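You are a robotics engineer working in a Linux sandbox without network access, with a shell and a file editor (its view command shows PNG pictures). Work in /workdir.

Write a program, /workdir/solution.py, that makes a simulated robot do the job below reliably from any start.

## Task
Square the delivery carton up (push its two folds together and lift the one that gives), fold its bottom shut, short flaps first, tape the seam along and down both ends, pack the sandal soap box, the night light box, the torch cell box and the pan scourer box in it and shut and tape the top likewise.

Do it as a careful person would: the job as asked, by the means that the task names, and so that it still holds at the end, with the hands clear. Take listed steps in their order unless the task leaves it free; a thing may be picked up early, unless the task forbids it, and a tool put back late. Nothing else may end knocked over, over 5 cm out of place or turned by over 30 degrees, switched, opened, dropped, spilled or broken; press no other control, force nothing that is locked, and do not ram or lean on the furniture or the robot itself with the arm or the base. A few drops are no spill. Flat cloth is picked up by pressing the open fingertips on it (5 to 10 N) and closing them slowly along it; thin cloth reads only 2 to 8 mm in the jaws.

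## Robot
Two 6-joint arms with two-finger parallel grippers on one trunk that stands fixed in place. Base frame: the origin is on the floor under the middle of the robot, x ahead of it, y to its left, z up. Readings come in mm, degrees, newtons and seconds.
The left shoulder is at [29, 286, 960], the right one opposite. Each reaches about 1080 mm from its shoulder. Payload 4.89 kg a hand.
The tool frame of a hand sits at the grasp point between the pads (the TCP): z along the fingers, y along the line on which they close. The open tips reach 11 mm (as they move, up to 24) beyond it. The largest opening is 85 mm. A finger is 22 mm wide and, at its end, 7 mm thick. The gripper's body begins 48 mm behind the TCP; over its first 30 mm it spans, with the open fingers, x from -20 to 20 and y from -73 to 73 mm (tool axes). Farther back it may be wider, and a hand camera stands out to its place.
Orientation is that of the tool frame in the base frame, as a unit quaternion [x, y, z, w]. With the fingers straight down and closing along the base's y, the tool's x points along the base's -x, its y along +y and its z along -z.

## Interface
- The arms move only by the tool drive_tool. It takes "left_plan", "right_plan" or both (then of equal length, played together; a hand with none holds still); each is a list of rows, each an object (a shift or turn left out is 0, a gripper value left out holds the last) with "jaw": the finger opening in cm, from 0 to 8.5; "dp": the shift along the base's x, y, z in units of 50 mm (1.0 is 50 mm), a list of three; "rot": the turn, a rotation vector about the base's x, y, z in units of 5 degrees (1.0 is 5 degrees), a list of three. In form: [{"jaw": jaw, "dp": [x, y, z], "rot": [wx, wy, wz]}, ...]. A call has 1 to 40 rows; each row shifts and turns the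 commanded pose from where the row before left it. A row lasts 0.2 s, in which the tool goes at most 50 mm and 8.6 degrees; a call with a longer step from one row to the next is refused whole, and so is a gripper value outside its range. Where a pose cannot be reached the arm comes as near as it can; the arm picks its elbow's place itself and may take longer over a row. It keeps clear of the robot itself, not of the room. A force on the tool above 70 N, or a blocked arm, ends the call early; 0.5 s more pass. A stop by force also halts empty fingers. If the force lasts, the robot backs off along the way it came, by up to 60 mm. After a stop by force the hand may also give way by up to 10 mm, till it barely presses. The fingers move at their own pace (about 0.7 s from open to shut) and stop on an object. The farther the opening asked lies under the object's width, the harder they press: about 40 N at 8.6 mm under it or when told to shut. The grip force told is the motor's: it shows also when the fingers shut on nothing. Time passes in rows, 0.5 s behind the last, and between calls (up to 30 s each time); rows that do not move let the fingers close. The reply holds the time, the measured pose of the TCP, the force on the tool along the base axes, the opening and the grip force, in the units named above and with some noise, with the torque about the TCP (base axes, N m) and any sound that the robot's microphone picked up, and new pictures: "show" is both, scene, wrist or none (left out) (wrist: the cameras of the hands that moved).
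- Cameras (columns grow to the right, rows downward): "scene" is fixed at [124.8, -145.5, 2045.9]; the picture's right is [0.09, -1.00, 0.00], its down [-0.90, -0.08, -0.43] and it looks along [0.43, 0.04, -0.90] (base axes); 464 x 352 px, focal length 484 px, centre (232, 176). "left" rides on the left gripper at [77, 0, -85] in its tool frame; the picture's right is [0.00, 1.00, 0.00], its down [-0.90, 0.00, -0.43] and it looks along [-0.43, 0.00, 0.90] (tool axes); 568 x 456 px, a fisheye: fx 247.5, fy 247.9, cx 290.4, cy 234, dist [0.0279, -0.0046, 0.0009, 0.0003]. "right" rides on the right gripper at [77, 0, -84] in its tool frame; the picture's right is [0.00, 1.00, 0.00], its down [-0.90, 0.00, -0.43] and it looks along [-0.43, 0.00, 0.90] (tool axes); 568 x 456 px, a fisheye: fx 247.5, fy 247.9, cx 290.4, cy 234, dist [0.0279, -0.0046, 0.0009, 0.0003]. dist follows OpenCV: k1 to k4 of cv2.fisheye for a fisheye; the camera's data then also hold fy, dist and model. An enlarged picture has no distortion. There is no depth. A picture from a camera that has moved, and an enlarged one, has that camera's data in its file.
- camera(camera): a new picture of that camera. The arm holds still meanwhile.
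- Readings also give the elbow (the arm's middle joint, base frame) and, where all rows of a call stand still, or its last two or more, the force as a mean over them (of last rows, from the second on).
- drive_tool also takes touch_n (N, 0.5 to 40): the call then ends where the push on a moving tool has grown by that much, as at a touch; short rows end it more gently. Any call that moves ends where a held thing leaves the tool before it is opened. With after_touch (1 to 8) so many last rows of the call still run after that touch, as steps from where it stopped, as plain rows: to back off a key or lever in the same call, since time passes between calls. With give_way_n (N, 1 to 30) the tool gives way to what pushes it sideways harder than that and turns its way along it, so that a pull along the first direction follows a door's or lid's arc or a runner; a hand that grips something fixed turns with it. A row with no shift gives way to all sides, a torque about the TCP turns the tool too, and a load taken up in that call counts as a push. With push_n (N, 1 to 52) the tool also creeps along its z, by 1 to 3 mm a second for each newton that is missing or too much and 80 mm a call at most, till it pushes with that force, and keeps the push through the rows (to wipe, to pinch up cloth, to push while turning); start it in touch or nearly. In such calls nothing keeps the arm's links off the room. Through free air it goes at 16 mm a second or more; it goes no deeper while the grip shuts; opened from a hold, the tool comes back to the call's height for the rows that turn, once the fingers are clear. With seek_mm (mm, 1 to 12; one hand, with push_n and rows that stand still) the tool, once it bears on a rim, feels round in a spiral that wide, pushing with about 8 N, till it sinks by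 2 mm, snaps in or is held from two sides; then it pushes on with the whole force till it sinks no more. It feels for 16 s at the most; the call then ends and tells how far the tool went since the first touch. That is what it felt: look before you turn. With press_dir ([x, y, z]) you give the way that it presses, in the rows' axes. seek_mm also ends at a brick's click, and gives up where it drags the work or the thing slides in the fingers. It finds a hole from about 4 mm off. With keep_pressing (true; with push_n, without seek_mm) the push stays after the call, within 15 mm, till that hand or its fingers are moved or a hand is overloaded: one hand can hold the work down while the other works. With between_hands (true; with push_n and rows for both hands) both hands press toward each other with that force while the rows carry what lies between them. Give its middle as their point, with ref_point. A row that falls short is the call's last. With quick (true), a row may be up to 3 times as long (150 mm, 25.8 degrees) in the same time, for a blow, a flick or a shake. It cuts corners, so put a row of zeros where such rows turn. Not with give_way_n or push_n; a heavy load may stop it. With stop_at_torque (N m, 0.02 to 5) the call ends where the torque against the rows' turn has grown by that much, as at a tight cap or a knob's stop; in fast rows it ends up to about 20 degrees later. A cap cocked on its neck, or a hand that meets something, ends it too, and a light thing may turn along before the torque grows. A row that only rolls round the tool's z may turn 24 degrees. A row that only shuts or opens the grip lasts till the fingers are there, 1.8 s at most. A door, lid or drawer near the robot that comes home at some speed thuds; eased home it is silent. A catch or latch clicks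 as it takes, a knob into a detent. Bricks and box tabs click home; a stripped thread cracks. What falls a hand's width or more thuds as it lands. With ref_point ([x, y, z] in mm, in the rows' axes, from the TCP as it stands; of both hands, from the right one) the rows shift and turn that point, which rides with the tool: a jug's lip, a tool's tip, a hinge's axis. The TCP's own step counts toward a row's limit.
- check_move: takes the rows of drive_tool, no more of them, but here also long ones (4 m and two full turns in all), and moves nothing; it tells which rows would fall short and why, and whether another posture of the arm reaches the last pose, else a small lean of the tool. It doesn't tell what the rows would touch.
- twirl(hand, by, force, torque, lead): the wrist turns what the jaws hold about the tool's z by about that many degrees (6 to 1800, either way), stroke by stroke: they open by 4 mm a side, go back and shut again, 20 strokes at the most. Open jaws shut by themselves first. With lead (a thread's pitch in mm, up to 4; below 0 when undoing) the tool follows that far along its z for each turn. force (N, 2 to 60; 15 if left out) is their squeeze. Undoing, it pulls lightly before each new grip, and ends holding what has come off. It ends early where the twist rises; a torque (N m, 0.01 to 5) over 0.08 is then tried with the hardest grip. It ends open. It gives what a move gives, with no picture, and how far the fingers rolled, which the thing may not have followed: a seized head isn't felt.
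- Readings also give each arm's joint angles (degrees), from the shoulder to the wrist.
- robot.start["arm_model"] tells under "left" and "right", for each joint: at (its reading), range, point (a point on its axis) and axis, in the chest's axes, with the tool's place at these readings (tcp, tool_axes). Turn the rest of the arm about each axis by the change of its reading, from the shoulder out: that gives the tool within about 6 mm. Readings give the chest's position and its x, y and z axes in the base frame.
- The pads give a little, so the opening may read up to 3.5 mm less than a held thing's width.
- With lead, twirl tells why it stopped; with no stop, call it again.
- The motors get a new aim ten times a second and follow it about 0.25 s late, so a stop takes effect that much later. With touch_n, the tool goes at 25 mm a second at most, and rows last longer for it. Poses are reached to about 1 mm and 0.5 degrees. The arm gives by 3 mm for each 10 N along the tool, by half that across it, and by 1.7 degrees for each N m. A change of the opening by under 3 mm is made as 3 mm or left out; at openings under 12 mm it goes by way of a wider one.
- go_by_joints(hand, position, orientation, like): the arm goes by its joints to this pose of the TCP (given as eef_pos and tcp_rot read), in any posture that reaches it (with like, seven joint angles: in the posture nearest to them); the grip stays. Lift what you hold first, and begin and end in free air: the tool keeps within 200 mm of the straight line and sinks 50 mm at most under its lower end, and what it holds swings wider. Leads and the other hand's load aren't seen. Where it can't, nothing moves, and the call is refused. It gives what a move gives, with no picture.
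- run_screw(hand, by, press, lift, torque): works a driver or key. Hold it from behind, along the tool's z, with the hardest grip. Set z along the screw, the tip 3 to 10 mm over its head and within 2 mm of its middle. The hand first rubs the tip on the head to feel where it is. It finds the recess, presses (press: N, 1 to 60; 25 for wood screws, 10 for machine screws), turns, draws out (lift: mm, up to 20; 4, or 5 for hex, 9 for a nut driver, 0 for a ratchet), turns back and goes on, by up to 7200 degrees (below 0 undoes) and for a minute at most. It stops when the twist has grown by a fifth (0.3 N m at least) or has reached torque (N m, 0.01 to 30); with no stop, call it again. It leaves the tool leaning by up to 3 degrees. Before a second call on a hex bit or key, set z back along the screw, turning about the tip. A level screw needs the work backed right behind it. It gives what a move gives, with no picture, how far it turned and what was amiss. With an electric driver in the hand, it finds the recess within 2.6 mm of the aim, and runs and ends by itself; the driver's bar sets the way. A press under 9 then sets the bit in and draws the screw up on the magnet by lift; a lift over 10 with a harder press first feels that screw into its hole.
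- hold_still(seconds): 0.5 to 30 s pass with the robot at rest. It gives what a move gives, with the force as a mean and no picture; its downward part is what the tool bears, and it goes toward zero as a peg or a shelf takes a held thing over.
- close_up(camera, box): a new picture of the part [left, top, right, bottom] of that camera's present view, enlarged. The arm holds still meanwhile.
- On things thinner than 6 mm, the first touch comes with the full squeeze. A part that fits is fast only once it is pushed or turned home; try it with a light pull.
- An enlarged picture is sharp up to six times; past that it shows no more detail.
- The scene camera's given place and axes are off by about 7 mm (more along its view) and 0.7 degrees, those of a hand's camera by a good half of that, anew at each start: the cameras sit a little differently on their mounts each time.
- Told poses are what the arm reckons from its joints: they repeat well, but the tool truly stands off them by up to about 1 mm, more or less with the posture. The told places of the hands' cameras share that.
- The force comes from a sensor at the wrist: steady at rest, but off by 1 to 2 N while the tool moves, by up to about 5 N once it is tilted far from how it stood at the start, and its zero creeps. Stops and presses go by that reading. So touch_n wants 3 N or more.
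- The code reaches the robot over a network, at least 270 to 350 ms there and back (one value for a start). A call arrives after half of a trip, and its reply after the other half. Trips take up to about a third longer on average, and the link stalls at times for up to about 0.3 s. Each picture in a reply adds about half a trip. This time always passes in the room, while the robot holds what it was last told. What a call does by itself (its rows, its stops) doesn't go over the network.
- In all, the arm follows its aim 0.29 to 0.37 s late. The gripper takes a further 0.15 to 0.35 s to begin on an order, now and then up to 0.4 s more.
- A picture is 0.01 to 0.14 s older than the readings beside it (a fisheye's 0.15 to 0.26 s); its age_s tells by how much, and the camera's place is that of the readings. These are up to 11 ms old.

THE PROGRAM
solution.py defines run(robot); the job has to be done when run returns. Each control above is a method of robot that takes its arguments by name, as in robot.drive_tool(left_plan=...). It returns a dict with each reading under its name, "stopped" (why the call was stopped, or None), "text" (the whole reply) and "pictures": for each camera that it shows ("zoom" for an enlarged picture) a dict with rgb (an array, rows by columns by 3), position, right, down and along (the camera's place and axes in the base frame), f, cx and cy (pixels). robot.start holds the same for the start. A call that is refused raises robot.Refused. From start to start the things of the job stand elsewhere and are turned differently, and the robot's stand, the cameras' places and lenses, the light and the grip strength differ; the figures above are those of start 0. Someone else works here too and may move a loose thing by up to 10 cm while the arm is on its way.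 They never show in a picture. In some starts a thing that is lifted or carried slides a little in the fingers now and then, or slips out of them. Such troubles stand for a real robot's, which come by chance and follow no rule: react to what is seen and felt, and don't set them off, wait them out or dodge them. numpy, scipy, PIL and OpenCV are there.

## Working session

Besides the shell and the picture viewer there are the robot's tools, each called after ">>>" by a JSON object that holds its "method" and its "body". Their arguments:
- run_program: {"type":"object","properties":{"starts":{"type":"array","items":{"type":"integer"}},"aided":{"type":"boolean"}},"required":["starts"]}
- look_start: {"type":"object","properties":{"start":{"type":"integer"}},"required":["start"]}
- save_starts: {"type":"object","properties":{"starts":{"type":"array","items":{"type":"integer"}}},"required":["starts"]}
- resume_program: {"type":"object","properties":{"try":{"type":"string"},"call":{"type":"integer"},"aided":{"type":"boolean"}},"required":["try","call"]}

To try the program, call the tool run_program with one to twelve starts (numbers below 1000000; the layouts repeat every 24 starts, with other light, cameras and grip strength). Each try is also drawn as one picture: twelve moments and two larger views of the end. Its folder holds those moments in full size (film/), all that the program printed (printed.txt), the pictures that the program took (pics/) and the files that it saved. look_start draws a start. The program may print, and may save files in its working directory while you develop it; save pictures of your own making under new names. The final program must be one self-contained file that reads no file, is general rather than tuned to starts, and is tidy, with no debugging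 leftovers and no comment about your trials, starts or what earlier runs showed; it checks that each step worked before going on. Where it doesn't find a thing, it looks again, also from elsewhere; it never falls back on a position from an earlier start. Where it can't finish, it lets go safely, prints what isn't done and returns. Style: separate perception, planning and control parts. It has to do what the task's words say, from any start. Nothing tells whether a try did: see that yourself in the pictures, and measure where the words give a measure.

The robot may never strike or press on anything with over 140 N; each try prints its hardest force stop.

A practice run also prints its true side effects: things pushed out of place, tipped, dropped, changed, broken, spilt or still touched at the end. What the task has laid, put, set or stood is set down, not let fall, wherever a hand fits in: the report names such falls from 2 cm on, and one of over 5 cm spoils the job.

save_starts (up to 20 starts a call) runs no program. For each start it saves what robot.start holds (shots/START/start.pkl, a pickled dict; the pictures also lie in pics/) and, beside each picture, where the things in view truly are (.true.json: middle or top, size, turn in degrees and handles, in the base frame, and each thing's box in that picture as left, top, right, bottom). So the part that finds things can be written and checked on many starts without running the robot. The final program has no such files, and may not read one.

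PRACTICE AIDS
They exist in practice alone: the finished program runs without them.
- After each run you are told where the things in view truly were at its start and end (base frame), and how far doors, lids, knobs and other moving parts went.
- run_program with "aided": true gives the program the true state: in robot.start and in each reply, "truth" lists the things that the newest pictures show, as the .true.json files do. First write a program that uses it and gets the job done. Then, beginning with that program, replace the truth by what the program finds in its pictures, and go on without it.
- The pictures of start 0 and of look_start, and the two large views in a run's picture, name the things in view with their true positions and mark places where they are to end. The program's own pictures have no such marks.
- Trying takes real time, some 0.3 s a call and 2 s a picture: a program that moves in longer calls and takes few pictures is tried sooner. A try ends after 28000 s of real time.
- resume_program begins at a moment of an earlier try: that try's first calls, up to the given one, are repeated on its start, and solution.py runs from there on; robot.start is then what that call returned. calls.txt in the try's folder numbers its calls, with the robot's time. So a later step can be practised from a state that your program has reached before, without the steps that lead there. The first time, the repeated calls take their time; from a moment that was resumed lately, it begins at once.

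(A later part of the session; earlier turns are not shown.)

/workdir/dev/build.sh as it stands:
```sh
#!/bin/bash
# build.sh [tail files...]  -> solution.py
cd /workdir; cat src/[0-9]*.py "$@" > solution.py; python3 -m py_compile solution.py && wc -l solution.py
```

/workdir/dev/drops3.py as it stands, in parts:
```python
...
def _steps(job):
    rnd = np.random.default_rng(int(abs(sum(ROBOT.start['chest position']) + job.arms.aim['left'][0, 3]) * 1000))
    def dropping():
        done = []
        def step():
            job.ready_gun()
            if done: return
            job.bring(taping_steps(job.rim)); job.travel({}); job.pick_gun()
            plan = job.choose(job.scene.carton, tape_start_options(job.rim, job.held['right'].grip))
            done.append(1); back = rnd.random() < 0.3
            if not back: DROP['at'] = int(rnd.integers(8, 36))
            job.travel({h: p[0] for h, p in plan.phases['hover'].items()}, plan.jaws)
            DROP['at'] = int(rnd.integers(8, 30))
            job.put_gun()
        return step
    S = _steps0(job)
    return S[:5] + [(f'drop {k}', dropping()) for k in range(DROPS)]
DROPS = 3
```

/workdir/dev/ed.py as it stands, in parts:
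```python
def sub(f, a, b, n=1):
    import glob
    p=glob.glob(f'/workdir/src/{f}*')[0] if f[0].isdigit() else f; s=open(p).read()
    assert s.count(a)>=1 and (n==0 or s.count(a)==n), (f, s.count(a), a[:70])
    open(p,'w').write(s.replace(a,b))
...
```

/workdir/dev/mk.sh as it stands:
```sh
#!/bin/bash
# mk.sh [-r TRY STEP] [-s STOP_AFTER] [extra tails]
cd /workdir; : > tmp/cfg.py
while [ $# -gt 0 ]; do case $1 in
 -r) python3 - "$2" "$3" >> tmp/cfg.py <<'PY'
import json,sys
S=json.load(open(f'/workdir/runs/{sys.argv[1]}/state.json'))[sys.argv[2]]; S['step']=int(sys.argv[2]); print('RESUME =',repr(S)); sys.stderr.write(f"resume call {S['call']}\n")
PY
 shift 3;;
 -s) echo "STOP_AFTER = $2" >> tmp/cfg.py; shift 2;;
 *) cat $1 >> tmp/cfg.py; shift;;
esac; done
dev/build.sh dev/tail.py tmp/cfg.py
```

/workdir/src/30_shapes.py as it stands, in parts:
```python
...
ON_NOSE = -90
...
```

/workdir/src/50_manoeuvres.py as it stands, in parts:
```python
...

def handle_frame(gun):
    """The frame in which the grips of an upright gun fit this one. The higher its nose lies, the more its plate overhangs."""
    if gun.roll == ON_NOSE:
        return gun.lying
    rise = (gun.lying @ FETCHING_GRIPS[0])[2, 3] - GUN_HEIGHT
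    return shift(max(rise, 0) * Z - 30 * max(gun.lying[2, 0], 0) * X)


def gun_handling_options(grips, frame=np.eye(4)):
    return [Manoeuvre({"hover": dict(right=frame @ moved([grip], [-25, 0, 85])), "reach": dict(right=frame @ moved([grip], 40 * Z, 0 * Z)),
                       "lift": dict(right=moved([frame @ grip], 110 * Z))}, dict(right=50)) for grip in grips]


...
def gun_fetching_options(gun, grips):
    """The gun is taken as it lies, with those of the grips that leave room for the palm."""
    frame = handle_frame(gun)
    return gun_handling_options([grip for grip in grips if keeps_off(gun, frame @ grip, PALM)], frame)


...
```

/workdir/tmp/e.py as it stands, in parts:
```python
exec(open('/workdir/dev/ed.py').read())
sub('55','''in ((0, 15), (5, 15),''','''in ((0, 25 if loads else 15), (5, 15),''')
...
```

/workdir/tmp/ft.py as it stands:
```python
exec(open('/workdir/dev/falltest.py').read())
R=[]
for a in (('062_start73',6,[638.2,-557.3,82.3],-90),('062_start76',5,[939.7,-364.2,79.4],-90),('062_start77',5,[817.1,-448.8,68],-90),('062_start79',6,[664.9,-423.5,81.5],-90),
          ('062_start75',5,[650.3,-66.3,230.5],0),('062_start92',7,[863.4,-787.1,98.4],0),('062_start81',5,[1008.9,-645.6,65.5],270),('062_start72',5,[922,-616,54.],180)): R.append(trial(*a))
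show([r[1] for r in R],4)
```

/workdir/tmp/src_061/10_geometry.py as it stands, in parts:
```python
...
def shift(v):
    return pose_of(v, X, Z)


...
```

```bash
cd /workdir; python3 - <<'E'
exec(open('/workdir/dev/ed.py').read())
s=open('/workdir/src/50_manoeuvres.py').read()
a=s.index('def handle_frame('); b=s.index('def gun_handling_options(')
s=s[:a]+s[b:]
open('/workdir/src/50_manoeuvres.py','w').write(s)
sub('50','''    """The gun is taken as it lies, with those of the grips that leave room for the palm."""
    frame = handle_frame(gun)
''','''    """A gun on its nose is taken from its hub's side, any other from above; the higher its nose, the farther behind its plate."""
    frame = gun.lying if gun.roll == ON_NOSE else shift(-30 * gun.lying[2, 0] * X)
''')
E
dev/mk.sh; OMP_NUM_THREADS=1 python3 tmp/ft.py | cut -c1-70; sed -i "s/\* 1000))$/* 1000) + 1)/" dev/drops3.py; grep -n default_rng dev/drops3.py; dev/mk.sh dev/drops3.py
```

```text
2607 solution.py
73 6 [638, -557, 82] -90 [] ok 2s
76 5 [940, -364, 79] -90 [] ok 1s
77 5 [817, -449, 68] -90 ['slide'] ok 2s
79 6 [665, -424, 82] -90 [] ok 1s
75 5 [650, -66, 230] 0 [] FAIL the tape gun is out of reach 13s
92 7 [863, -787, 98] 0 ['rake_'] ok 3s
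81 5 [1009, -646, 66] 270 ['rake_', 'spin_'] ok 3s
72 5 [922, -616, 54] 180 ['spin_'] ok 5s
20:    rnd = np.random.default_rng(int(abs(sum(ROBOT.start['chest position']) + job.arms.aim['left'][0, 3]) * 1000) + 1)
2643 solution.py
```

```bash
cd /workdir; sed -i "s/for k in range(DROPS)\]/for k in range(DROPS)] + S[5:6]/" dev/drops3.py; dev/mk.sh dev/drops3.py
```

```text
2643 solution.py
```

>>> {"method": "run_program", "body": {"starts": [78,82,84,85,86,87,88,89,90,91,93,94]}}

```text
start 78: the program ran to its end; ended at 935 s after 284 calls; force stops 0; side effects: none; picture: runs/066_start78/film.png
truly, at the start (base frame, mm): delivery carton middle [544.0, -167.0, 742.0], turned -79.0 degrees; sandal soap box middle [436.0, 57.0, 760.0], turned -56.0 degrees; delivery carton inside top [500.0, -175.0, 818.0], turned -79.0 degrees; night light box middle [499.0, 104.0, 762.0], turned -61.0 degrees; torch cell box middle [570.0, 137.0, 758.0], turned -57.0 degrees; pan scourer box middle [633.0, 184.0, 763.0], turned -62.0 degrees; picking tray middle [534.0, 121.0, 747.0], turned -59.0 degrees; delivery carton back wall middle [572.0, -314.0, 751.0], turned to 178.0 degrees (shut 90.0, open 0.0); delivery carton back top flap middle [659.0, -298.0, 751.0], turned to 0.0 degrees (shut 90.0, open 0.0); delivery carton back bottom flap middle [485.0, -331.0, 751.0], turned to 0.0 degrees (shut 90.0, open 0.0); delivery carton front top flap middle [631.0, -150.0, 742.0], turned to 0.0 degrees (shut 90.0, open 0.0); delivery carton front bottom flap middle [457.0, -184.0, 742.0], turned to 0.0 degrees (shut 90.0, open 0.0); delivery carton left wall middle [537.0, -133.0, 748.0], turned to 2.0 degrees (shut 90.0, open 0.0); delivery carton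 left top flap middle [621.0, -117.0, 748.0], turned to 0.0 degrees (shut 90.0, open 0.0); delivery carton left bottom flap middle [454.0, -149.0, 748.0], turned to 0.0 degrees (shut 90.0, open 0.0); red tape gun middle [636.0, -568.0, 769.0], turned 16.0 degrees
truly, at the end (base frame, mm): delivery carton middle [430.0, -249.0, 866.0], turned -42.0 degrees; sandal soap box middle [436.0, 57.0, 760.0], turned -56.0 degrees; delivery carton inside top [481.0, -192.0, 911.0], turned -42.0 degrees; night light box middle [499.0, 104.0, 762.0], turned -61.0 degrees; torch cell box middle [570.0, 137.0, 758.0], turned -57.0 degrees; pan scourer box middle [633.0, 184.0, 763.0], turned -62.0 degrees; delivery carton left bottom flap middle [426.0, -143.0, 908.0], turned to 98.3 degrees (shut 90.0, open 0.0); delivery carton right wall middle [565.0, -266.0, 866.0], turned to 89.6 degrees (shut 90.0, open 0.0); delivery carton right bottom flap middle [537.0, -241.0, 910.0], turned to 94.2 degrees (shut 90.0, open 0.0); delivery carton left wall middle [398.0, -117.0, 866.0], turned to 89.6 degrees (shut 90.0, open 0.0); delivery carton back bottom flap middle [508.0, -163.0, 917.0], turned to 90.6 degrees (shut 90.0, open 0.0); delivery carton front bottom flap middle [455.0, -220.0, 917.0], turned to 90.4 degrees (shut 90.0, open 0.0); delivery carton right top flap middle [564.0, -266.0, 782.0], turned to 1.5 degrees (shut 90.0, open 0.0); red tape gun middle [644.0, -568.0, 769.0], turned 19.0 degrees; delivery carton back wall middle [533.0, -135.0, 866.0], turned to 90.4 degrees (shut 90.0, open 0.0); delivery carton left top flap middle [398.0, -117.0, 782.0], turned to 0.0 degrees (shut 90.0, open 0.0)
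truly, parts that move: delivery carton back wall turns from 90 (shut) to 0 (open) degrees: 178 at the start, 45 to 178 on the way, 90.4 at the end; delivery carton back top flap turns from 90 (shut) to 0 (open) degrees: 0 at the start, 0 to 2.5 on the way, 2 at the end; delivery carton back bottom flap turns from 90 (shut) to 0 (open) degrees: 0 at the start, 0 to 90.7 on the way, 90.6 at the end; delivery carton front top flap turns from 90 (shut) to 0 (open) degrees: 0 at the start, 0 to 0.7 on the way, 0.4 at the end; delivery carton front bottom flap turns from 90 (shut) to 0 (open) degrees: 0 at the start, 0 to 90.5 on the way, 90.4 at the end; delivery carton left wall turns from 90 (shut) to 0 (open) degrees: 2 at the start, 2 to 135 on the way, 89.6 at the end; delivery carton left top flap turns from 90 (shut) to 0 (open) degrees: 0 at the start, 0 to 0 on the way, 0 at the end; delivery carton left bottom flap turns from 90 (shut) to 0 (open) degrees: 0 at the start, 0 to 162.7 on the way, 98.3 at the end
Could not drop 0: what the right hand held has slipped out
Could not drop 1: what the right hand held has slipped out
Could not drop 2: what the right hand held has slipped out
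The carton is packed and taped.

start 82: the program ran to its end; ended at 818 s after 249 calls; force stops 4, the hardest at 112 N; side effects: none; picture: runs/066_start82/film.png
truly, at the start (base frame, mm): delivery carton middle [386.0, -193.0, 742.0], turned -105.0 degrees; sandal soap box middle [502.0, 272.0, 760.0], turned 160.0 degrees; delivery carton inside top [343.0, -182.0, 818.0], turned -105.0 degrees; night light box middle [479.0, 197.0, 762.0], turned 155.0 degrees; torch cell box middle [441.0, 129.0, 758.0], turned 159.0 degrees; pan scourer box middle [417.0, 54.0, 763.0], turned 154.0 degrees; picking tray middle [460.0, 163.0, 747.0], turned 157.0 degrees; delivery carton back top flap middle [434.0, -360.0, 751.0], turned to 0.0 degrees (shut 90.0, open 0.0); carton leaflet middle [730.0, -215.0, 873.0], turned -85.0 degrees; red tape gun middle [432.0, -570.0, 769.0], turned -6.0 degrees; delivery carton front top flap middle [472.0, -215.0, 742.0], turned to 0.0 degrees (shut 90.0, open 0.0); delivery carton back wall middle [348.0, -338.0, 751.0], turned to 178.0 degrees (shut 90.0, open 0.0); delivery carton left top flap middle [477.0, -180.0, 748.0], turned to 0.0 degrees (shut 90.0, open 0.0); delivery carton left wall middle [395.0, -159.0, 748.0], turned to 2.0 degrees (shut 90.0, open 0.0); delivery carton back bottom flap middle [262.0, -316.0, 751.0], turned to 0.0 degrees (shut 90.0, open 0.0)
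truly, at the end (base frame, mm): delivery carton middle [421.0, -391.0, 866.0], turned -59.0 degrees; sandal soap box middle [502.0, 272.0, 760.0], turned 160.0 degrees; delivery carton inside top [487.0, -352.0, 911.0], turned -59.0 degrees; night light box middle [479.0, 197.0, 762.0], turned 155.0 degrees; torch cell box middle [441.0, 129.0, 758.0], turned 159.0 degrees; pan scourer box middle [417.0, 54.0, 763.0], turned 154.0 degrees; delivery carton front bottom flap middle [447.0, -375.0, 940.0], turned to 52.9 degrees (shut 90.0, open 0.0); delivery carton right bottom flap middle [523.0, -415.0, 911.0], turned to 94.1 degrees (shut 90.0, open 0.0); delivery carton back bottom flap middle [526.0, -326.0, 940.0], turned to 52.8 degrees (shut 90.0, open 0.0); delivery carton right wall middle [543.0, -447.0, 866.0], turned to 90.8 degrees (shut 90.0, open 0.0); delivery carton left bottom flap middle [449.0, -287.0, 913.0], turned to 90.0 degrees (shut 90.0, open 0.0); delivery carton back wall middle [552.0, -311.0, 866.0], turned to 89.2 degrees (shut 90.0, open 0.0); delivery carton right top flap middle [543.0, -447.0, 782.0], turned to -0.1 degrees (shut 90.0, open 0.0); delivery carton front top flap middle [422.0, -391.0, 778.0], turned to 1.3 degrees (shut 90.0, open 0.0); delivery carton left wall middle [429.0, -255.0, 866.0], turned to 90.8 degrees (shut 90.0, open 0.0)
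truly, parts that move: delivery carton back top flap turns from 90 (shut) to 0 (open) degrees: 0 at the start, 0 to 0.7 on the way, 0.7 at the end; delivery carton front top flap turns from 90 (shut) to 0 (open) degrees: 0 at the start, 0 to 1.5 on the way, 1.3 at the end; delivery carton back wall turns from 90 (shut) to 0 (open) degrees: 178 at the start, 45 to 178 on the way, 89.2 at the end; delivery carton left top flap turns from 90 (shut) to 0 (open) degrees: 0 at the start, 0 to 0 on the way, -0 at the end; delivery carton left wall turns from 90 (shut) to 0 (open) degrees: 2 at the start, 2 to 135 on the way, 90.8 at the end; delivery carton back bottom flap turns from 90 (shut) to 0 (open) degrees: 0 at the start, 0 to 90.3 on the way, 52.8 at the end; delivery carton left bottom flap turns from 90 (shut) to 0 (open) degrees: 0 at the start, 0 to 148.5 on the way, 90 at the end; delivery carton front bottom flap turns from 90 (shut) to 0 (open) degrees: 0 at the start, 0 to 90.4 on the way, 52.9 at the end
Could not drop 0: what the right hand held has slipped out
Could not drop 1: what the right hand held has slipped out
Could not drop 2: what the right hand held has slipped out
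Could not drop 2: the fingers met something by the tape gun
Could not drop 2: stopped in row 3 (right hand): the force on the tool passed its limit at 70 N (the readings are from after the stop); the commanded pose is no
Could not drop 2: stopped in row 8 (right hand): the force on the tool passed its limit at 112 N (the readings are from after the stop); the commanded pose is n
Could not drop 2: stopped in row 3 (right hand): the force on the tool passed its limit at 70 N (the readings are from after the stop); the commanded pose is no
Not done: drop 2; tape the bottom

start 84: the program ran to its end; ended at 1237 s after 355 calls; force stops 0; side effects: none; picture: runs/066_start84/film.png
truly, at the start (base frame, mm): delivery carton middle [794.0, -150.0, 742.0], turned -90.0 degrees; sandal soap box middle [948.0, 150.0, 760.0], turned 94.0 degrees; delivery carton inside top [749.0, -150.0, 818.0], turned -90.0 degrees; night light box middle [870.0, 141.0, 762.0], turned 89.0 degrees; torch cell box middle [792.0, 148.0, 758.0], turned 93.0 degrees; pan scourer box middle [714.0, 139.0, 763.0], turned 88.0 degrees; delivery carton back bottom flap middle [705.0, -300.0, 751.0], turned to 0.0 degrees (shut 90.0, open 0.0); delivery carton front bottom flap middle [705.0, -150.0, 742.0], turned to 0.0 degrees (shut 90.0, open 0.0); delivery carton back wall middle [794.0, -300.0, 751.0], turned to 178.0 degrees (shut 90.0, open 0.0); delivery carton left bottom flap middle [709.0, -115.0, 748.0], turned to 0.0 degrees (shut 90.0, open 0.0); delivery carton left wall middle [794.0, -115.0, 748.0], turned to 2.0 degrees (shut 90.0, open 0.0); picking tray middle [831.0, 145.0, 747.0], turned 91.0 degrees; delivery carton back top flap middle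 [883.0, -299.0, 751.0], turned to 0.0 degrees (shut 90.0, open 0.0); delivery carton front top flap middle [883.0, -149.0, 742.0], turned to 0.0 degrees (shut 90.0, open 0.0); delivery carton left top flap middle [879.0, -114.0, 748.0], turned to 0.0 degrees (shut 90.0, open 0.0)
truly, at the end (base frame, mm): delivery carton middle [673.0, -163.0, 866.0], turned -39.0 degrees; sandal soap box middle [948.0, 150.0, 760.0], turned 94.0 degrees; delivery carton inside top [721.0, -103.0, 911.0], turned -39.0 degrees; night light box middle [870.0, 141.0, 762.0], turned 89.0 degrees; torch cell box middle [792.0, 148.0, 758.0], turned 93.0 degrees; pan scourer box middle [714.0, 139.0, 763.0], turned 88.0 degrees; delivery carton left bottom flap middle [663.0, -57.0, 910.0], turned to 94.3 degrees (shut 90.0, open 0.0); delivery carton right bottom flap middle [779.0, -149.0, 909.0], turned to 97.0 degrees (shut 90.0, open 0.0); delivery carton back bottom flap middle [745.0, -73.0, 917.0], turned to 90.6 degrees (shut 90.0, open 0.0); delivery carton front bottom flap middle [697.0, -133.0, 917.0], turned to 90.6 degrees (shut 90.0, open 0.0); delivery carton right wall middle [808.0, -173.0, 866.0], turned to 89.9 degrees (shut 90.0, open 0.0); delivery carton left wall middle [634.0, -33.0, 866.0], turned to 89.9 degrees (shut 90.0, open 0.0); delivery carton back wall middle [769.0, -43.0, 866.0], turned to 90.1 degrees (shut 90.0, open 0.0); delivery carton right top flap middle [808.0, -172.0, 782.0], turned to 1.1 degrees (shut 90.0, open 0.0); delivery carton left top flap middle [634.0, -33.0, 782.0], turned to 0.0 degrees (shut 90.0, open 0.0); delivery carton front top flap middle [673.0, -163.0, 778.0], turned to 0.3 degrees (shut 90.0, open 0.0)
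truly, parts that move: delivery carton back bottom flap turns from 90 (shut) to 0 (open) degrees: 0 at the start, 0 to 90.6 on the way, 90.6 at the end; delivery carton front bottom flap turns from 90 (shut) to 0 (open) degrees: 0 at the start, 0 to 90.6 on the way, 90.6 at the end; delivery carton back wall turns from 90 (shut) to 0 (open) degrees: 178 at the start, 45 to 178 on the way, 90.1 at the end; delivery carton left bottom flap turns from 90 (shut) to 0 (open) degrees: 0 at the start, 0 to 143.8 on the way, 94.3 at the end; delivery carton left wall turns from 90 (shut) to 0 (open) degrees: 2 at the start, 2 to 135 on the way, 89.9 at the end; delivery carton back top flap turns from 90 (shut) to 0 (open) degrees: 0 at the start, 0 to 1.5 on the way, 1.2 at the end; delivery carton front top flap turns from 90 (shut) to 0 (open) degrees: 0 at the start, 0 to 0.8 on the way, 0.3 at the end; delivery carton left top flap turns from 90 (shut) to 0 (open) degrees: 0 at the start, 0 to 0 on the way, 0 at the end
Could not drop 0: what the right hand held has slipped out
Could not drop 1: what the right hand held has slipped out
Could not drop 2: what the right hand held has slipped out
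The carton is packed and taped.

start 85: the program ran to its end; ended at 284 s after 51 calls; force stops 0; side effects: none; picture: runs/066_start85/film.png
truly, at the start (base frame, mm): sandal soap box middle [502.0, 198.0, 760.0], turned 172.0 degrees; delivery carton inside top [368.0, -333.0, 818.0], turned 3.0 degrees; night light box middle [495.0, 120.0, 762.0], turned 167.0 degrees; torch cell box middle [472.0, 45.0, 758.0], turned 171.0 degrees; pan scourer box middle [465.0, -33.0, 763.0], turned 166.0 degrees; red tape gun middle [432.0, -586.0, 769.0], turned 17.0 degrees; picking tray middle [483.0, 83.0, 747.0], turned 169.0 degrees; delivery carton back bottom flap middle [520.0, -370.0, 751.0], turned to 0.0 degrees (shut 90.0, open 0.0); delivery carton front bottom flap middle [371.0, -377.0, 742.0], turned to 0.0 degrees (shut 90.0, open 0.0); delivery carton left bottom flap middle [335.0, -375.0, 748.0], turned to 0.0 degrees (shut 90.0, open 0.0); delivery carton back top flap middle [512.0, -192.0, 751.0], turned to 0.0 degrees (shut 90.0, open 0.0); delivery carton back wall middle [516.0, -281.0, 751.0], turned to 178.0 degrees (shut 90.0, open 0.0); carton leaflet middle [745.0, -292.0, 873.0], turned -91.0 degrees; delivery carton left wall middle [331.0, -290.0, 748.0], turned to 2.0 degrees (shut 90.0, open 0.0); delivery carton front top flap middle [362.0, -199.0, 742.0], turned to 0.0 degrees (shut 90.0, open 0.0); delivery carton left top flap middle [327.0, -205.0, 748.0], turned to 0.0 degrees (shut 90.0, open 0.0)
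truly, at the end (base frame, mm): delivery carton middle [335.0, -238.0, 742.0], turned -77.0 degrees; sandal soap box middle [502.0, 198.0, 760.0], turned 172.0 degrees; night light box middle [495.0, 120.0, 762.0], turned 167.0 degrees; torch cell box middle [472.0, 45.0, 758.0], turned 171.0 degrees; pan scourer box middle [465.0, -33.0, 763.0], turned 166.0 degrees; red tape gun middle [432.0, -586.0, 769.0], turned 17.0 degrees; delivery carton right wall middle [359.0, -344.0, 819.0], turned to 92.5 degrees (shut 90.0, open 0.0); delivery carton right top flap middle [442.0, -324.0, 819.0], turned to -0.0 degrees (shut 90.0, open 0.0); delivery carton right bottom flap middle [277.0, -363.0, 819.0], turned to -0.0 degrees (shut 90.0, open 0.0); delivery carton back wall middle [333.0, -232.0, 895.0], turned to 87.5 degrees (shut 90.0, open 0.0)
truly, parts that move: delivery carton back bottom flap turns from 90 (shut) to 0 (open) degrees: 0 at the start, 0 to 0 on the way, 0 at the end; delivery carton front bottom flap turns from 90 (shut) to 0 (open) degrees: 0 at the start, 0 to 0 on the way, 0 at the end; delivery carton left bottom flap turns from 90 (shut) to 0 (open) degrees: 0 at the start, 0 to 0 on the way, -0 at the end; delivery carton back top flap turns from 90 (shut) to 0 (open) degrees: 0 at the start, 0 to 0 on the way, 0 at the end; delivery carton back wall turns from 90 (shut) to 0 (open) degrees: 178 at the start, 45 to 178 on the way, 87.5 at the end; delivery carton left wall turns from 90 (shut) to 0 (open) degrees: 2 at the start, 2 to 135 on the way, 92.5 at the end; delivery carton front top flap turns from 90 (shut) to 0 (open) degrees: 0 at the start, 0 to 0 on the way, 0 at the end; delivery carton left top flap turns from 90 (shut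) to 0 (open) degrees: 0 at the start, 0 to 0.4 on the way, 0.3 at the end
Could not stand the carton up: there is no place to work on the carton
Could not stand the carton up: there is no place to work on the carton
Could not stand the carton up: there is no place to work on the carton
Could not stand the carton up: there is no place to work on the carton
Not done: stand the carton up; fold the bottom shut; drop 0; drop 1; drop 2; tape the bottom

start 86: the program ran to its end; ended at 1601 s after 504 calls; force stops 0; side effects: none; picture: runs/066_start86/film.png
truly, at the start (base frame, mm): delivery carton middle [624.0, -208.0, 742.0], turned -65.0 degrees; sandal soap box middle [756.0, 229.0, 760.0], turned 139.0 degrees; delivery carton inside top [583.0, -227.0, 818.0], turned -65.0 degrees; night light box middle [708.0, 167.0, 762.0], turned 134.0 degrees; torch cell box middle [648.0, 116.0, 758.0], turned 138.0 degrees; pan scourer box middle [600.0, 54.0, 763.0], turned 133.0 degrees; picking tray middle [678.0, 142.0, 747.0], turned 136.0 degrees; delivery carton back bottom flap middle [608.0, -382.0, 751.0], turned to 0.0 degrees (shut 90.0, open 0.0); delivery carton back wall middle [688.0, -344.0, 751.0], turned to 178.0 degrees (shut 90.0, open 0.0); delivery carton back top flap middle [768.0, -305.0, 751.0], turned to 0.0 degrees (shut 90.0, open 0.0); red tape gun middle [632.0, -628.0, 769.0], turned 11.0 degrees; delivery carton front bottom flap middle [544.0, -246.0, 742.0], turned to 0.0 degrees (shut 90.0, open 0.0); delivery carton left bottom flap middle [532.0, -213.0, 748.0], turned to 0.0 degrees (shut 90.0, open 0.0); delivery carton left wall middle [609.0, -176.0, 748.0], turned to 2.0 degrees (shut 90.0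, open 0.0); delivery carton front top flap middle [704.0, -170.0, 742.0], turned to 0.0 degrees (shut 90.0, open 0.0); delivery carton left top flap middle [685.0, -140.0, 748.0], turned to 0.0 degrees (shut 90.0, open 0.0)
truly, at the end (base frame, mm): delivery carton middle [538.0, -276.0, 866.0], turned -48.0 degrees; sandal soap box middle [756.0, 229.0, 760.0], turned 139.0 degrees; delivery carton inside top [595.0, -225.0, 911.0], turned -48.0 degrees; night light box middle [708.0, 167.0, 762.0], turned 134.0 degrees; torch cell box middle [648.0, 116.0, 758.0], turned 138.0 degrees; pan scourer box middle [600.0, 54.0, 763.0], turned 133.0 degrees; delivery carton left bottom flap middle [547.0, -172.0, 911.0], turned to 93.8 degrees (shut 90.0, open 0.0); delivery carton right bottom flap middle [647.0, -281.0, 912.0], turned to 91.6 degrees (shut 90.0, open 0.0); delivery carton right wall middle [671.0, -310.0, 866.0], turned to 88.3 degrees (shut 90.0, open 0.0); delivery carton left wall middle [522.0, -143.0, 866.0], turned to 88.3 degrees (shut 90.0, open 0.0); delivery carton front bottom flap middle [567.0, -251.0, 917.0], turned to 90.3 degrees (shut 90.0, open 0.0); delivery carton back bottom flap middle [627.0, -202.0, 917.0], turned to 90.4 degrees (shut 90.0, open 0.0); delivery carton back wall middle [656.0, -177.0, 866.0], turned to 91.7 degrees (shut 90.0, open 0.0); delivery carton right top flap middle [671.0, -309.0, 782.0], turned to 1.4 degrees (shut 90.0, open 0.0); delivery carton left top flap middle [522.0, -143.0, 782.0], turned to 0.0 degrees (shut 90.0, open 0.0); red tape gun middle [640.0, -626.0, 769.0], turned 14.0 degrees
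truly, parts that move: delivery carton back bottom flap turns from 90 (shut) to 0 (open) degrees: 0 at the start, 0 to 90.4 on the way, 90.4 at the end; delivery carton back wall turns from 90 (shut) to 0 (open) degrees: 178 at the start, 45 to 178 on the way, 91.7 at the end; delivery carton back top flap turns from 90 (shut) to 0 (open) degrees: 0 at the start, 0 to 2.1 on the way, 2 at the end; delivery carton front bottom flap turns from 90 (shut) to 0 (open) degrees: 0 at the start, 0 to 90.4 on the way, 90.3 at the end; delivery carton left bottom flap turns from 90 (shut) to 0 (open) degrees: 0 at the start, 0 to 154.8 on the way, 93.8 at the end; delivery carton left wall turns from 90 (shut) to 0 (open) degrees: 2 at the start, 2 to 135 on the way, 88.3 at the end; delivery carton front top flap turns from 90 (shut) to 0 (open) degrees: 0 at the start, 0 to 1 on the way, 0.2 at the end; delivery carton left top flap turns from 90 (shut) to 0 (open) degrees: 0 at the start, 0 to 0 on the way, 0 at the end
Could not drop 0: what the right hand held has slipped out
Could not drop 1: what the right hand held has slipped out
Could not drop 2: what the right hand held has slipped out
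Could not drop 2: there is no room to work on the tape gun
Could not drop 2: there is no room to work on the tape gun
The carton is packed and taped.

start 87: the program ran to its end; ended at 1196 s after 351 calls; force stops 0; side effects: none; picture: runs/066_start87/film.png
truly, at the start (base frame, mm): delivery carton middle [431.0, -146.0, 742.0], turned -93.0 degrees; sandal soap box middle [414.0, 113.0, 760.0], turned -70.0 degrees; delivery carton inside top [387.0, -144.0, 818.0], turned -93.0 degrees; night light box middle [486.0, 143.0, 762.0], turned -75.0 degrees; torch cell box middle [563.0, 158.0, 758.0], turned -71.0 degrees; pan scourer box middle [636.0, 188.0, 763.0], turned -76.0 degrees; carton leaflet middle [767.0, -260.0, 873.0], turned -100.0 degrees; picking tray middle [525.0, 151.0, 747.0], turned -73.0 degrees; delivery carton back top flap middle [513.0, -300.0, 751.0], turned to 0.0 degrees (shut 90.0, open 0.0); delivery carton front top flap middle [520.0, -150.0, 742.0], turned to 0.0 degrees (shut 90.0, open 0.0); delivery carton left top flap middle [518.0, -115.0, 748.0], turned to 0.0 degrees (shut 90.0, open 0.0); delivery carton back wall middle [424.0, -295.0, 751.0], turned to 178.0 degrees (shut 90.0, open 0.0); delivery carton left wall middle [433.0, -111.0, 748.0], turned to 2.0 degrees (shut 90.0, open 0.0); delivery carton back bottom flap middle [336.0, -291.0, 751.0], turned to 0.0 degrees (shut 90.0, open 0.0); red tape gun middle [438.0, -504.0, 769.0], turned 10.0 degrees; delivery carton front bottom flap middle [343.0, -141.0, 742.0], turned to 0.0 degrees (shut 90.0, open 0.0)
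truly, at the end (base frame, mm): delivery carton middle [391.0, -174.0, 866.0], turned -8.0 degrees; sandal soap box middle [414.0, 113.0, 760.0], turned -70.0 degrees; delivery carton inside top [402.0, -98.0, 911.0], turned -8.0 degrees; night light box middle [486.0, 143.0, 762.0], turned -75.0 degrees; torch cell box middle [563.0, 158.0, 758.0], turned -71.0 degrees; pan scourer box middle [636.0, 188.0, 763.0], turned -76.0 degrees; delivery carton right bottom flap middle [478.0, -107.0, 913.0], turned to 91.0 degrees (shut 90.0, open 0.0); delivery carton front bottom flap middle [396.0, -136.0, 917.0], turned to 90.3 degrees (shut 90.0, open 0.0); delivery carton left bottom flap middle [331.0, -90.0, 912.0], turned to 91.9 degrees (shut 90.0, open 0.0); delivery carton right wall middle [515.0, -114.0, 866.0], turned to 87.5 degrees (shut 90.0, open 0.0); delivery carton back bottom flap middle [413.0, -61.0, 917.0], turned to 90.3 degrees (shut 90.0, open 0.0); delivery carton left wall middle [294.0, -83.0, 866.0], turned to 87.5 degrees (shut 90.0, open 0.0); delivery carton back wall middle [418.0, -23.0, 866.0], turned to 92.5 degrees (shut 90.0, open 0.0); delivery carton right top flap middle [515.0, -114.0, 782.0], turned to -0.0 degrees (shut 90.0, open 0.0); delivery carton front top flap middle [391.0, -174.0, 778.0], turned to 0.4 degrees (shut 90.0, open 0.0); delivery carton left top flap middle [294.0, -83.0, 782.0], turned to 0.0 degrees (shut 90.0, open 0.0)
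truly, parts that move: delivery carton back top flap turns from 90 (shut) to 0 (open) degrees: 0 at the start, 0 to 2.4 on the way, 1.9 at the end; delivery carton front top flap turns from 90 (shut) to 0 (open) degrees: 0 at the start, 0 to 1.3 on the way, 0.4 at the end; delivery carton left top flap turns from 90 (shut) to 0 (open) degrees: 0 at the start, 0 to 0 on the way, 0 at the end; delivery carton back wall turns from 90 (shut) to 0 (open) degrees: 178 at the start, 45 to 178 on the way, 92.5 at the end; delivery carton left wall turns from 90 (shut) to 0 (open) degrees: 2 at the start, 2 to 135 on the way, 87.5 at the end; delivery carton back bottom flap turns from 90 (shut) to 0 (open) degrees: 0 at the start, 0 to 90.4 on the way, 90.3 at the end; delivery carton front bottom flap turns from 90 (shut) to 0 (open) degrees: 0 at the start, 0 to 90.4 on the way, 90.3 at the end; delivery carton left bottom flap turns from 90 (shut) to 0 (open) degrees: 0 at the start, 0 to 151.9 on the way, 91.9 at the end
Could not drop 0: what the right hand held has slipped out
Could not drop 1: what the right hand held has slipped out
Could not drop 2: what the right hand held has slipped out
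Could not drop 2: the fingers missed the tape gun's handle
The carton is packed and taped.

start 88: the program ran to its end; ended at 477 s after 144 calls; force stops 0; side effects: none; picture: runs/066_start88/film.png
truly, at the start (base frame, mm): sandal soap box middle [732.0, -6.0, 760.0], turned 42.0 degrees; delivery carton inside top [780.0, -185.0, 818.0], turned -59.0 degrees; night light box middle [677.0, 50.0, 762.0], turned 37.0 degrees; torch cell box middle [634.0, 115.0, 758.0], turned 41.0 degrees; pan scourer box middle [578.0, 171.0, 763.0], turned 36.0 degrees; picking tray middle [655.0, 83.0, 747.0], turned 39.0 degrees; delivery carton back bottom flap middle [818.0, -337.0, 751.0], turned to 0.0 degrees (shut 90.0, open 0.0); delivery carton front bottom flap middle [742.0, -208.0, 742.0], turned to 0.0 degrees (shut 90.0, open 0.0); delivery carton left bottom flap middle [727.0, -176.0, 748.0], turned to 0.0 degrees (shut 90.0, open 0.0); delivery carton back wall middle [895.0, -291.0, 751.0], turned to 178.0 degrees (shut 90.0, open 0.0); delivery carton left wall middle [800.0, -132.0, 748.0], turned to 2.0 degrees (shut 90.0, open 0.0)
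truly, at the end (base frame, mm): delivery carton middle [686.0, -291.0, 866.0], turned -29.0 degrees; sandal soap box middle [732.0, -6.0, 760.0], turned 42.0 degrees; delivery carton inside top [724.0, -224.0, 911.0], turned -29.0 degrees; night light box middle [677.0, 50.0, 762.0], turned 37.0 degrees; torch cell box middle [634.0, 115.0, 758.0], turned 41.0 degrees; pan scourer box middle [578.0, 171.0, 763.0], turned 36.0 degrees
truly, parts that move: delivery carton back bottom flap turns from 90 (shut) to 0 (open) degrees: 0 at the start, 0 to 90.3 on the way, 52.8 at the end; delivery carton front bottom flap turns from 90 (shut) to 0 (open) degrees: 0 at the start, 0 to 90.4 on the way, 52.9 at the end; delivery carton left bottom flap turns from 90 (shut) to 0 (open) degrees: 0 at the start, 0 to 154.6 on the way, 93.7 at the end; delivery carton back wall turns from 90 (shut) to 0 (open) degrees: 178 at the start, 45 to 178 on the way, 90.9 at the end; delivery carton left wall turns from 90 (shut) to 0 (open) degrees: 2 at the start, 2 to 135 on the way, 89.1 at the end; delivery carton back top flap turns from 90 (shut) to 0 (open) degrees: 0 at the start, 0 to 0.8 on the way, 0.5 at the end; delivery carton front top flap turns from 90 (shut) to 0 (open) degrees: 0 at the start, 0 to 0.6 on the way, 0.4 at the end; delivery carton left top flap turns from 90 (shut) to 0 (open) degrees: 0 at the start, 0 to 0 on the way, -0 at the end
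Could not drop 0: what the right hand held has slipped out
Could not drop 0: the tape gun is out of reach
Could not drop 0: the tape gun is out of reach
Could not drop 0: the tape gun is out of reach
Could not drop 0: the tape gun is out of reach
Not done: drop 0; drop 1; drop 2; tape the bottom

start 89: the program ran to its end; ended at 936 s after 285 calls; force stops 0; side effects: none; picture: runs/066_start89/film.png
truly, at the start (base frame, mm): delivery carton middle [410.0, -218.0, 742.0], turned -97.0 degrees; sandal soap box middle [411.0, 32.0, 760.0], turned -51.0 degrees; delivery carton inside top [366.0, -212.0, 818.0], turned -97.0 degrees; night light box middle [470.0, 84.0, 762.0], turned -56.0 degrees; torch cell box middle [538.0, 123.0, 758.0], turned -52.0 degrees; pan scourer box middle [597.0, 175.0, 763.0], turned -57.0 degrees; delivery carton back top flap middle [479.0, -378.0, 751.0], turned to 0.0 degrees (shut 90.0, open 0.0); picking tray middle [504.0, 104.0, 747.0], turned -54.0 degrees; carton leaflet middle [786.0, -281.0, 873.0], turned -91.0 degrees; delivery carton back wall middle [391.0, -367.0, 751.0], turned to 178.0 degrees (shut 90.0, open 0.0); delivery carton front top flap middle [499.0, -230.0, 742.0], turned to 0.0 degrees (shut 90.0, open 0.0); red tape gun middle [464.0, -641.0, 769.0], turned -16.0 degrees; delivery carton left top flap middle [499.0, -194.0, 748.0], turned to 0.0 degrees (shut 90.0, open 0.0); delivery carton left wall middle [415.0, -183.0, 748.0], turned to 2.0 degrees (shut 90.0, open 0.0); delivery carton back bottom flap middle [303.0, -355.0, 751.0], turned to 0.0 degrees (shut 90.0, open 0.0); delivery carton front bottom flap middle [322.0, -207.0, 742.0], turned to 0.0 degrees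 (shut 90.0, open 0.0)
truly, at the end (base frame, mm): delivery carton middle [400.0, -288.0, 866.0], turned -36.0 degrees; sandal soap box middle [411.0, 32.0, 760.0], turned -51.0 degrees; delivery carton inside top [445.0, -226.0, 911.0], turned -36.0 degrees; night light box middle [470.0, 84.0, 762.0], turned -56.0 degrees; torch cell box middle [538.0, 123.0, 758.0], turned -52.0 degrees; pan scourer box middle [597.0, 175.0, 763.0], turned -57.0 degrees; delivery carton left bottom flap middle [386.0, -182.0, 909.0], turned to 96.8 degrees (shut 90.0, open 0.0); delivery carton right wall middle [536.0, -292.0, 866.0], turned to 89.8 degrees (shut 90.0, open 0.0); delivery carton right bottom flap middle [505.0, -270.0, 907.0], turned to 100.1 degrees (shut 90.0, open 0.0); delivery carton left wall middle [356.0, -159.0, 866.0], turned to 89.8 degrees (shut 90.0, open 0.0); delivery carton back bottom flap middle [469.0, -195.0, 917.0], turned to 90.8 degrees (shut 90.0, open 0.0); delivery carton front bottom flap middle [423.0, -257.0, 917.0], turned to 90.7 degrees (shut 90.0, open 0.0); delivery carton right top flap middle [535.0, -292.0, 782.0], turned to 1.3 degrees (shut 90.0, open 0.0); carton leaflet middle [786.0, -281.0, 873.0], turned -91.0 degrees; delivery carton back wall middle [492.0, -164.0, 866.0], turned to 90.2 degrees (shut 90.0, open 0.0); red tape gun middle [487.0, -620.0, 769.0], turned 15.0 degrees
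truly, parts that move: delivery carton back top flap turns from 90 (shut) to 0 (open) degrees: 0 at the start, 0 to 2.6 on the way, 2 at the end; delivery carton back wall turns from 90 (shut) to 0 (open) degrees: 178 at the start, 45 to 178 on the way, 90.2 at the end; delivery carton front top flap turns from 90 (shut) to 0 (open) degrees: 0 at the start, 0 to 0.8 on the way, 0.4 at the end; delivery carton left top flap turns from 90 (shut) to 0 (open) degrees: 0 at the start, 0 to 0 on the way, -0 at the end; delivery carton left wall turns from 90 (shut) to 0 (open) degrees: 2 at the start, 2 to 135 on the way, 89.8 at the end; delivery carton back bottom flap turns from 90 (shut) to 0 (open) degrees: 0 at the start, 0 to 90.9 on the way, 90.8 at the end; delivery carton front bottom flap turns from 90 (shut) to 0 (open) degrees: 0 at the start, 0 to 90.7 on the way, 90.7 at the end; delivery carton left bottom flap turns from 90 (shut) to 0 (open) degrees: 0 at the start, 0 to 141.8 on the way, 96.8 at the end
Could not drop 0: there is no clear way for the arms
Could not drop 0: there is no clear way for the arms
Could not drop 0: there is no clear way for the arms
Could not drop 0: what the right hand held has slipped out
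Could not drop 1: what the right hand held has slipped out
Could not drop 2: what the right hand held has slipped out
The carton is packed and taped.

start 90: the program ran to its end; ended at 1057 s after 312 calls; force stops 0; side effects: none; picture: runs/066_start90/film.png
truly, at the start (base frame, mm): delivery carton middle [718.0, -165.0, 742.0], turned -54.0 degrees; sandal soap box middle [830.0, 127.0, 760.0], turned 88.0 degrees; delivery carton inside top [682.0, -191.0, 818.0], turned -54.0 degrees; night light box middle [751.0, 126.0, 762.0], turned 83.0 degrees; torch cell box middle [674.0, 140.0, 758.0], turned 87.0 degrees; pan scourer box middle [596.0, 139.0, 763.0], turned 82.0 degrees; delivery carton left bottom flap middle [629.0, -187.0, 748.0], turned to 0.0 degrees (shut 90.0, open 0.0); delivery carton front bottom flap middle [646.0, -217.0, 742.0], turned to 0.0 degrees (shut 90.0, open 0.0); delivery carton back bottom flap middle [735.0, -338.0, 751.0], turned to 0.0 degrees (shut 90.0, open 0.0); delivery carton left wall middle [697.0, -136.0, 748.0], turned to 2.0 degrees (shut 90.0, open 0.0); delivery carton back wall middle [807.0, -285.0, 751.0], turned to 178.0 degrees (shut 90.0, open 0.0); picking tray middle [713.0, 133.0, 747.0], turned 85.0 degrees; delivery carton left top flap middle [765.0, -86.0, 748.0], turned to 0.0 degrees (shut 90.0, open 0.0); delivery carton front top flap middle [789.0, -112.0, 742.0], turned to 0.0 degrees (shut 90.0, open 0.0); delivery carton back top flap middle [878.0, -233.0, 751.0], turned to 0.0 degrees (shut 90.0, open 0.0)
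truly, at the end (base frame, mm): delivery carton middle [569.0, -218.0, 866.0], turned -48.0 degrees; sandal soap box middle [830.0, 127.0, 760.0], turned 88.0 degrees; delivery carton inside top [626.0, -167.0, 911.0], turned -48.0 degrees; night light box middle [751.0, 126.0, 762.0], turned 83.0 degrees; torch cell box middle [674.0, 140.0, 758.0], turned 87.0 degrees; pan scourer box middle [596.0, 139.0, 763.0], turned 82.0 degrees; delivery carton left bottom flap middle [577.0, -111.0, 911.0], turned to 92.9 degrees (shut 90.0, open 0.0); delivery carton right bottom flap middle [674.0, -222.0, 912.0], turned to 92.3 degrees (shut 90.0, open 0.0); delivery carton back bottom flap middle [654.0, -140.0, 917.0], turned to 90.5 degrees (shut 90.0, open 0.0); delivery carton front bottom flap middle [597.0, -192.0, 917.0], turned to 90.4 degrees (shut 90.0, open 0.0); delivery carton right wall middle [700.0, -250.0, 866.0], turned to 90.7 degrees (shut 90.0, open 0.0); delivery carton left wall middle [551.0, -82.0, 866.0], turned to 90.7 degrees (shut 90.0, open 0.0); delivery carton back wall middle [682.0, -114.0, 866.0], turned to 89.3 degrees (shut 90.0, open 0.0); delivery carton right top flap middle [700.0, -250.0, 782.0], turned to -0.0 degrees (shut 90.0, open 0.0); delivery carton left top flap middle [551.0, -82.0, 782.0], turned to -0.0 degrees (shut 90.0, open 0.0); red tape gun middle [856.0, -561.0, 769.0], turned 28.0 degrees
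truly, parts that move: delivery carton left bottom flap turns from 90 (shut) to 0 (open) degrees: 0 at the start, 0 to 149.1 on the way, 92.9 at the end; delivery carton front bottom flap turns from 90 (shut) to 0 (open) degrees: 0 at the start, 0 to 90.4 on the way, 90.4 at the end; delivery carton back bottom flap turns from 90 (shut) to 0 (open) degrees: 0 at the start, 0 to 90.5 on the way, 90.5 at the end; delivery carton left wall turns from 90 (shut) to 0 (open) degrees: 2 at the start, 2 to 135 on the way, 90.7 at the end; delivery carton back wall turns from 90 (shut) to 0 (open) degrees: 178 at the start, 45 to 178 on the way, 89.3 at the end; delivery carton left top flap turns from 90 (shut) to 0 (open) degrees: 0 at the start, 0 to 0 on the way, -0 at the end; delivery carton front top flap turns from 90 (shut) to 0 (open) degrees: 0 at the start, 0 to 0.7 on the way, 0.1 at the end; delivery carton back top flap turns from 90 (shut) to 0 (open) degrees: 0 at the start, 0 to 2.2 on the way, 2 at the end
Could not drop 0: what the right hand held has slipped out
Could not drop 1: what the right hand held has slipped out
Could not drop 2: what the right hand held has slipped out
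The carton is packed and taped.

start 91: the program ran to its end; ended at 454 s after 129 calls; force stops 0; side effects: none; picture: runs/066_start91/film.png
truly, at the start (base frame, mm): delivery carton middle [785.0, -168.0, 742.0], turned -64.0 degrees; sandal soap box middle [590.0, -36.0, 760.0], turned 15.0 degrees; delivery carton inside top [745.0, -188.0, 818.0], turned -64.0 degrees; night light box middle [566.0, 39.0, 762.0], turned 10.0 degrees; torch cell box middle [558.0, 117.0, 758.0], turned 14.0 degrees; pan scourer box middle [534.0, 192.0, 763.0], turned 9.0 degrees; picking tray middle [562.0, 78.0, 747.0], turned 12.0 degrees; delivery carton back bottom flap middle [771.0, -342.0, 751.0], turned to 0.0 degrees (shut 90.0, open 0.0); delivery carton back wall middle [851.0, -303.0, 751.0], turned to 178.0 degrees (shut 90.0, open 0.0); delivery carton front bottom flap middle [705.0, -207.0, 742.0], turned to 0.0 degrees (shut 90.0, open 0.0); delivery carton left bottom flap middle [693.0, -174.0, 748.0], turned to 0.0 degrees (shut 90.0, open 0.0); delivery carton back top flap middle [931.0, -264.0, 751.0], turned to 0.0 degrees (shut 90.0, open 0.0); delivery carton left wall middle [770.0, -137.0, 748.0], turned to 2.0 degrees (shut 90.0, open 0.0)
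truly, at the end (base frame, mm): delivery carton middle [676.0, -304.0, 866.0], turned -29.0 degrees; sandal soap box middle [590.0, -36.0, 760.0], turned 15.0 degrees; delivery carton inside top [714.0, -238.0, 911.0], turned -29.0 degrees; night light box middle [566.0, 39.0, 762.0], turned 10.0 degrees; torch cell box middle [558.0, 117.0, 758.0], turned 14.0 degrees; pan scourer box middle [534.0, 192.0, 763.0], turned 9.0 degrees
truly, parts that move: delivery carton back bottom flap turns from 90 (shut) to 0 (open) degrees: 0 at the start, 0 to 90.3 on the way, 52.1 at the end; delivery carton back wall turns from 90 (shut) to 0 (open) degrees: 178 at the start, 45 to 178 on the way, 90.5 at the end; delivery carton front bottom flap turns from 90 (shut) to 0 (open) degrees: 0 at the start, 0 to 90.3 on the way, 52.2 at the end; delivery carton left bottom flap turns from 90 (shut) to 0 (open) degrees: 0 at the start, 0 to 142.6 on the way, 87.4 at the end; delivery carton back top flap turns from 90 (shut) to 0 (open) degrees: 0 at the start, 0 to 0.8 on the way, 0.8 at the end; delivery carton left wall turns from 90 (shut) to 0 (open) degrees: 2 at the start, 2 to 135 on the way, 89.5 at the end; delivery carton left top flap turns from 90 (shut) to 0 (open) degrees: 0 at the start, 0 to 0 on the way, -0 at the end; delivery carton front top flap turns from 90 (shut) to 0 (open) degrees: 0 at the start, 0 to 1 on the way, 0.8 at the end
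Could not drop 0: what the right hand held has slipped out
Could not drop 0: the tape gun is out of reach
Could not drop 0: the tape gun is out of reach
Could not drop 0: the tape gun is out of reach
Could not drop 0: the tape gun is out of reach
Not done: drop 0; drop 1; drop 2; tape the bottom

start 93: the program ran to its end; ended at 898 s after 281 calls; force stops 0; side effects: none; picture: runs/066_start93/film.png
truly, at the start (base frame, mm): sandal soap box middle [731.0, -13.0, 760.0], turned -26.0 degrees; delivery carton inside top [644.0, -164.0, 818.0], turned -128.0 degrees; night light box middle [762.0, 59.0, 762.0], turned -31.0 degrees; torch cell box middle [807.0, 123.0, 758.0], turned -27.0 degrees; pan scourer box middle [839.0, 195.0, 763.0], turned -32.0 degrees; delivery carton back top flap middle [658.0, -364.0, 751.0], turned to 0.0 degrees (shut 90.0, open 0.0); delivery carton back wall middle [588.0, -309.0, 751.0], turned to 178.0 degrees (shut 90.0, open 0.0); delivery carton back bottom flap middle [517.0, -255.0, 751.0], turned to 0.0 degrees (shut 90.0, open 0.0); red tape gun middle [495.0, -583.0, 769.0], turned 3.0 degrees; delivery carton front top flap middle [750.0, -245.0, 742.0], turned to 0.0 degrees (shut 90.0, open 0.0); carton leaflet middle [936.0, -373.0, 873.0], turned -114.0 degrees; delivery carton left top flap middle [768.0, -215.0, 748.0], turned to 0.0 degrees (shut 90.0, open 0.0); delivery carton left wall middle [701.0, -163.0, 748.0], turned to 2.0 degrees (shut 90.0, open 0.0); delivery carton front bottom flap middle [609.0, -136.0, 742.0], turned to 0.0 degrees (shut 90.0, open 0.0); picking tray middle [785.0, 91.0, 747.0], turned -29.0 degrees; delivery carton left bottom flap middle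 [634.0, -111.0, 748.0], turned to 0.0 degrees (shut 90.0, open 0.0)
truly, at the end (base frame, mm): delivery carton middle [525.0, -299.0, 866.0], turned -48.0 degrees; sandal soap box middle [731.0, -13.0, 760.0], turned -26.0 degrees; delivery carton inside top [583.0, -248.0, 911.0], turned -48.0 degrees; night light box middle [762.0, 59.0, 762.0], turned -31.0 degrees; torch cell box middle [807.0, 123.0, 758.0], turned -27.0 degrees; pan scourer box middle [839.0, 195.0, 763.0], turned -32.0 degrees; delivery carton left bottom flap middle [534.0, -191.0, 910.0], turned to 94.5 degrees (shut 90.0, open 0.0); delivery carton right bottom flap middle [630.0, -303.0, 911.0], turned to 93.1 degrees (shut 90.0, open 0.0); delivery carton right wall middle [656.0, -331.0, 866.0], turned to 90.8 degrees (shut 90.0, open 0.0); delivery carton front bottom flap middle [554.0, -273.0, 917.0], turned to 90.4 degrees (shut 90.0, open 0.0); delivery carton left wall middle [508.0, -163.0, 866.0], turned to 90.8 degrees (shut 90.0, open 0.0); delivery carton back bottom flap middle [610.0, -220.0, 917.0], turned to 90.5 degrees (shut 90.0, open 0.0); delivery carton back wall middle [639.0, -195.0, 866.0], turned to 89.2 degrees (shut 90.0, open 0.0); delivery carton right top flap middle [656.0, -331.0, 782.0], turned to -0.0 degrees (shut 90.0, open 0.0); delivery carton left top flap middle [508.0, -163.0, 782.0], turned to -0.0 degrees (shut 90.0, open 0.0); delivery carton front top flap middle [526.0, -299.0, 778.0], turned to 0.5 degrees (shut 90.0, open 0.0)
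truly, parts that move: delivery carton back top flap turns from 90 (shut) to 0 (open) degrees: 0 at the start, 0 to 1.6 on the way, 1.6 at the end; delivery carton back wall turns from 90 (shut) to 0 (open) degrees: 178 at the start, 45 to 178 on the way, 89.2 at the end; delivery carton back bottom flap turns from 90 (shut) to 0 (open) degrees: 0 at the start, 0 to 90.6 on the way, 90.5 at the end; delivery carton front top flap turns from 90 (shut) to 0 (open) degrees: 0 at the start, 0 to 1 on the way, 0.5 at the end; delivery carton left top flap turns from 90 (shut) to 0 (open) degrees: 0 at the start, 0 to 0 on the way, -0 at the end; delivery carton left wall turns from 90 (shut) to 0 (open) degrees: 2 at the start, 2 to 135 on the way, 90.8 at the end; delivery carton front bottom flap turns from 90 (shut) to 0 (open) degrees: 0 at the start, 0 to 90.5 on the way, 90.4 at the end; delivery carton left bottom flap turns from 90 (shut) to 0 (open) degrees: 0 at the start, 0 to 150.6 on the way, 94.5 at the end
Could not drop 0: what the right hand held has slipped out
Could not drop 1: what the right hand held has slipped out
Could not drop 2: what the right hand held has slipped out
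The carton is packed and taped.

start 94: the program ran to its end; ended at 442 s after 132 calls; force stops 0; side effects: none; picture: runs/066_start94/film.png
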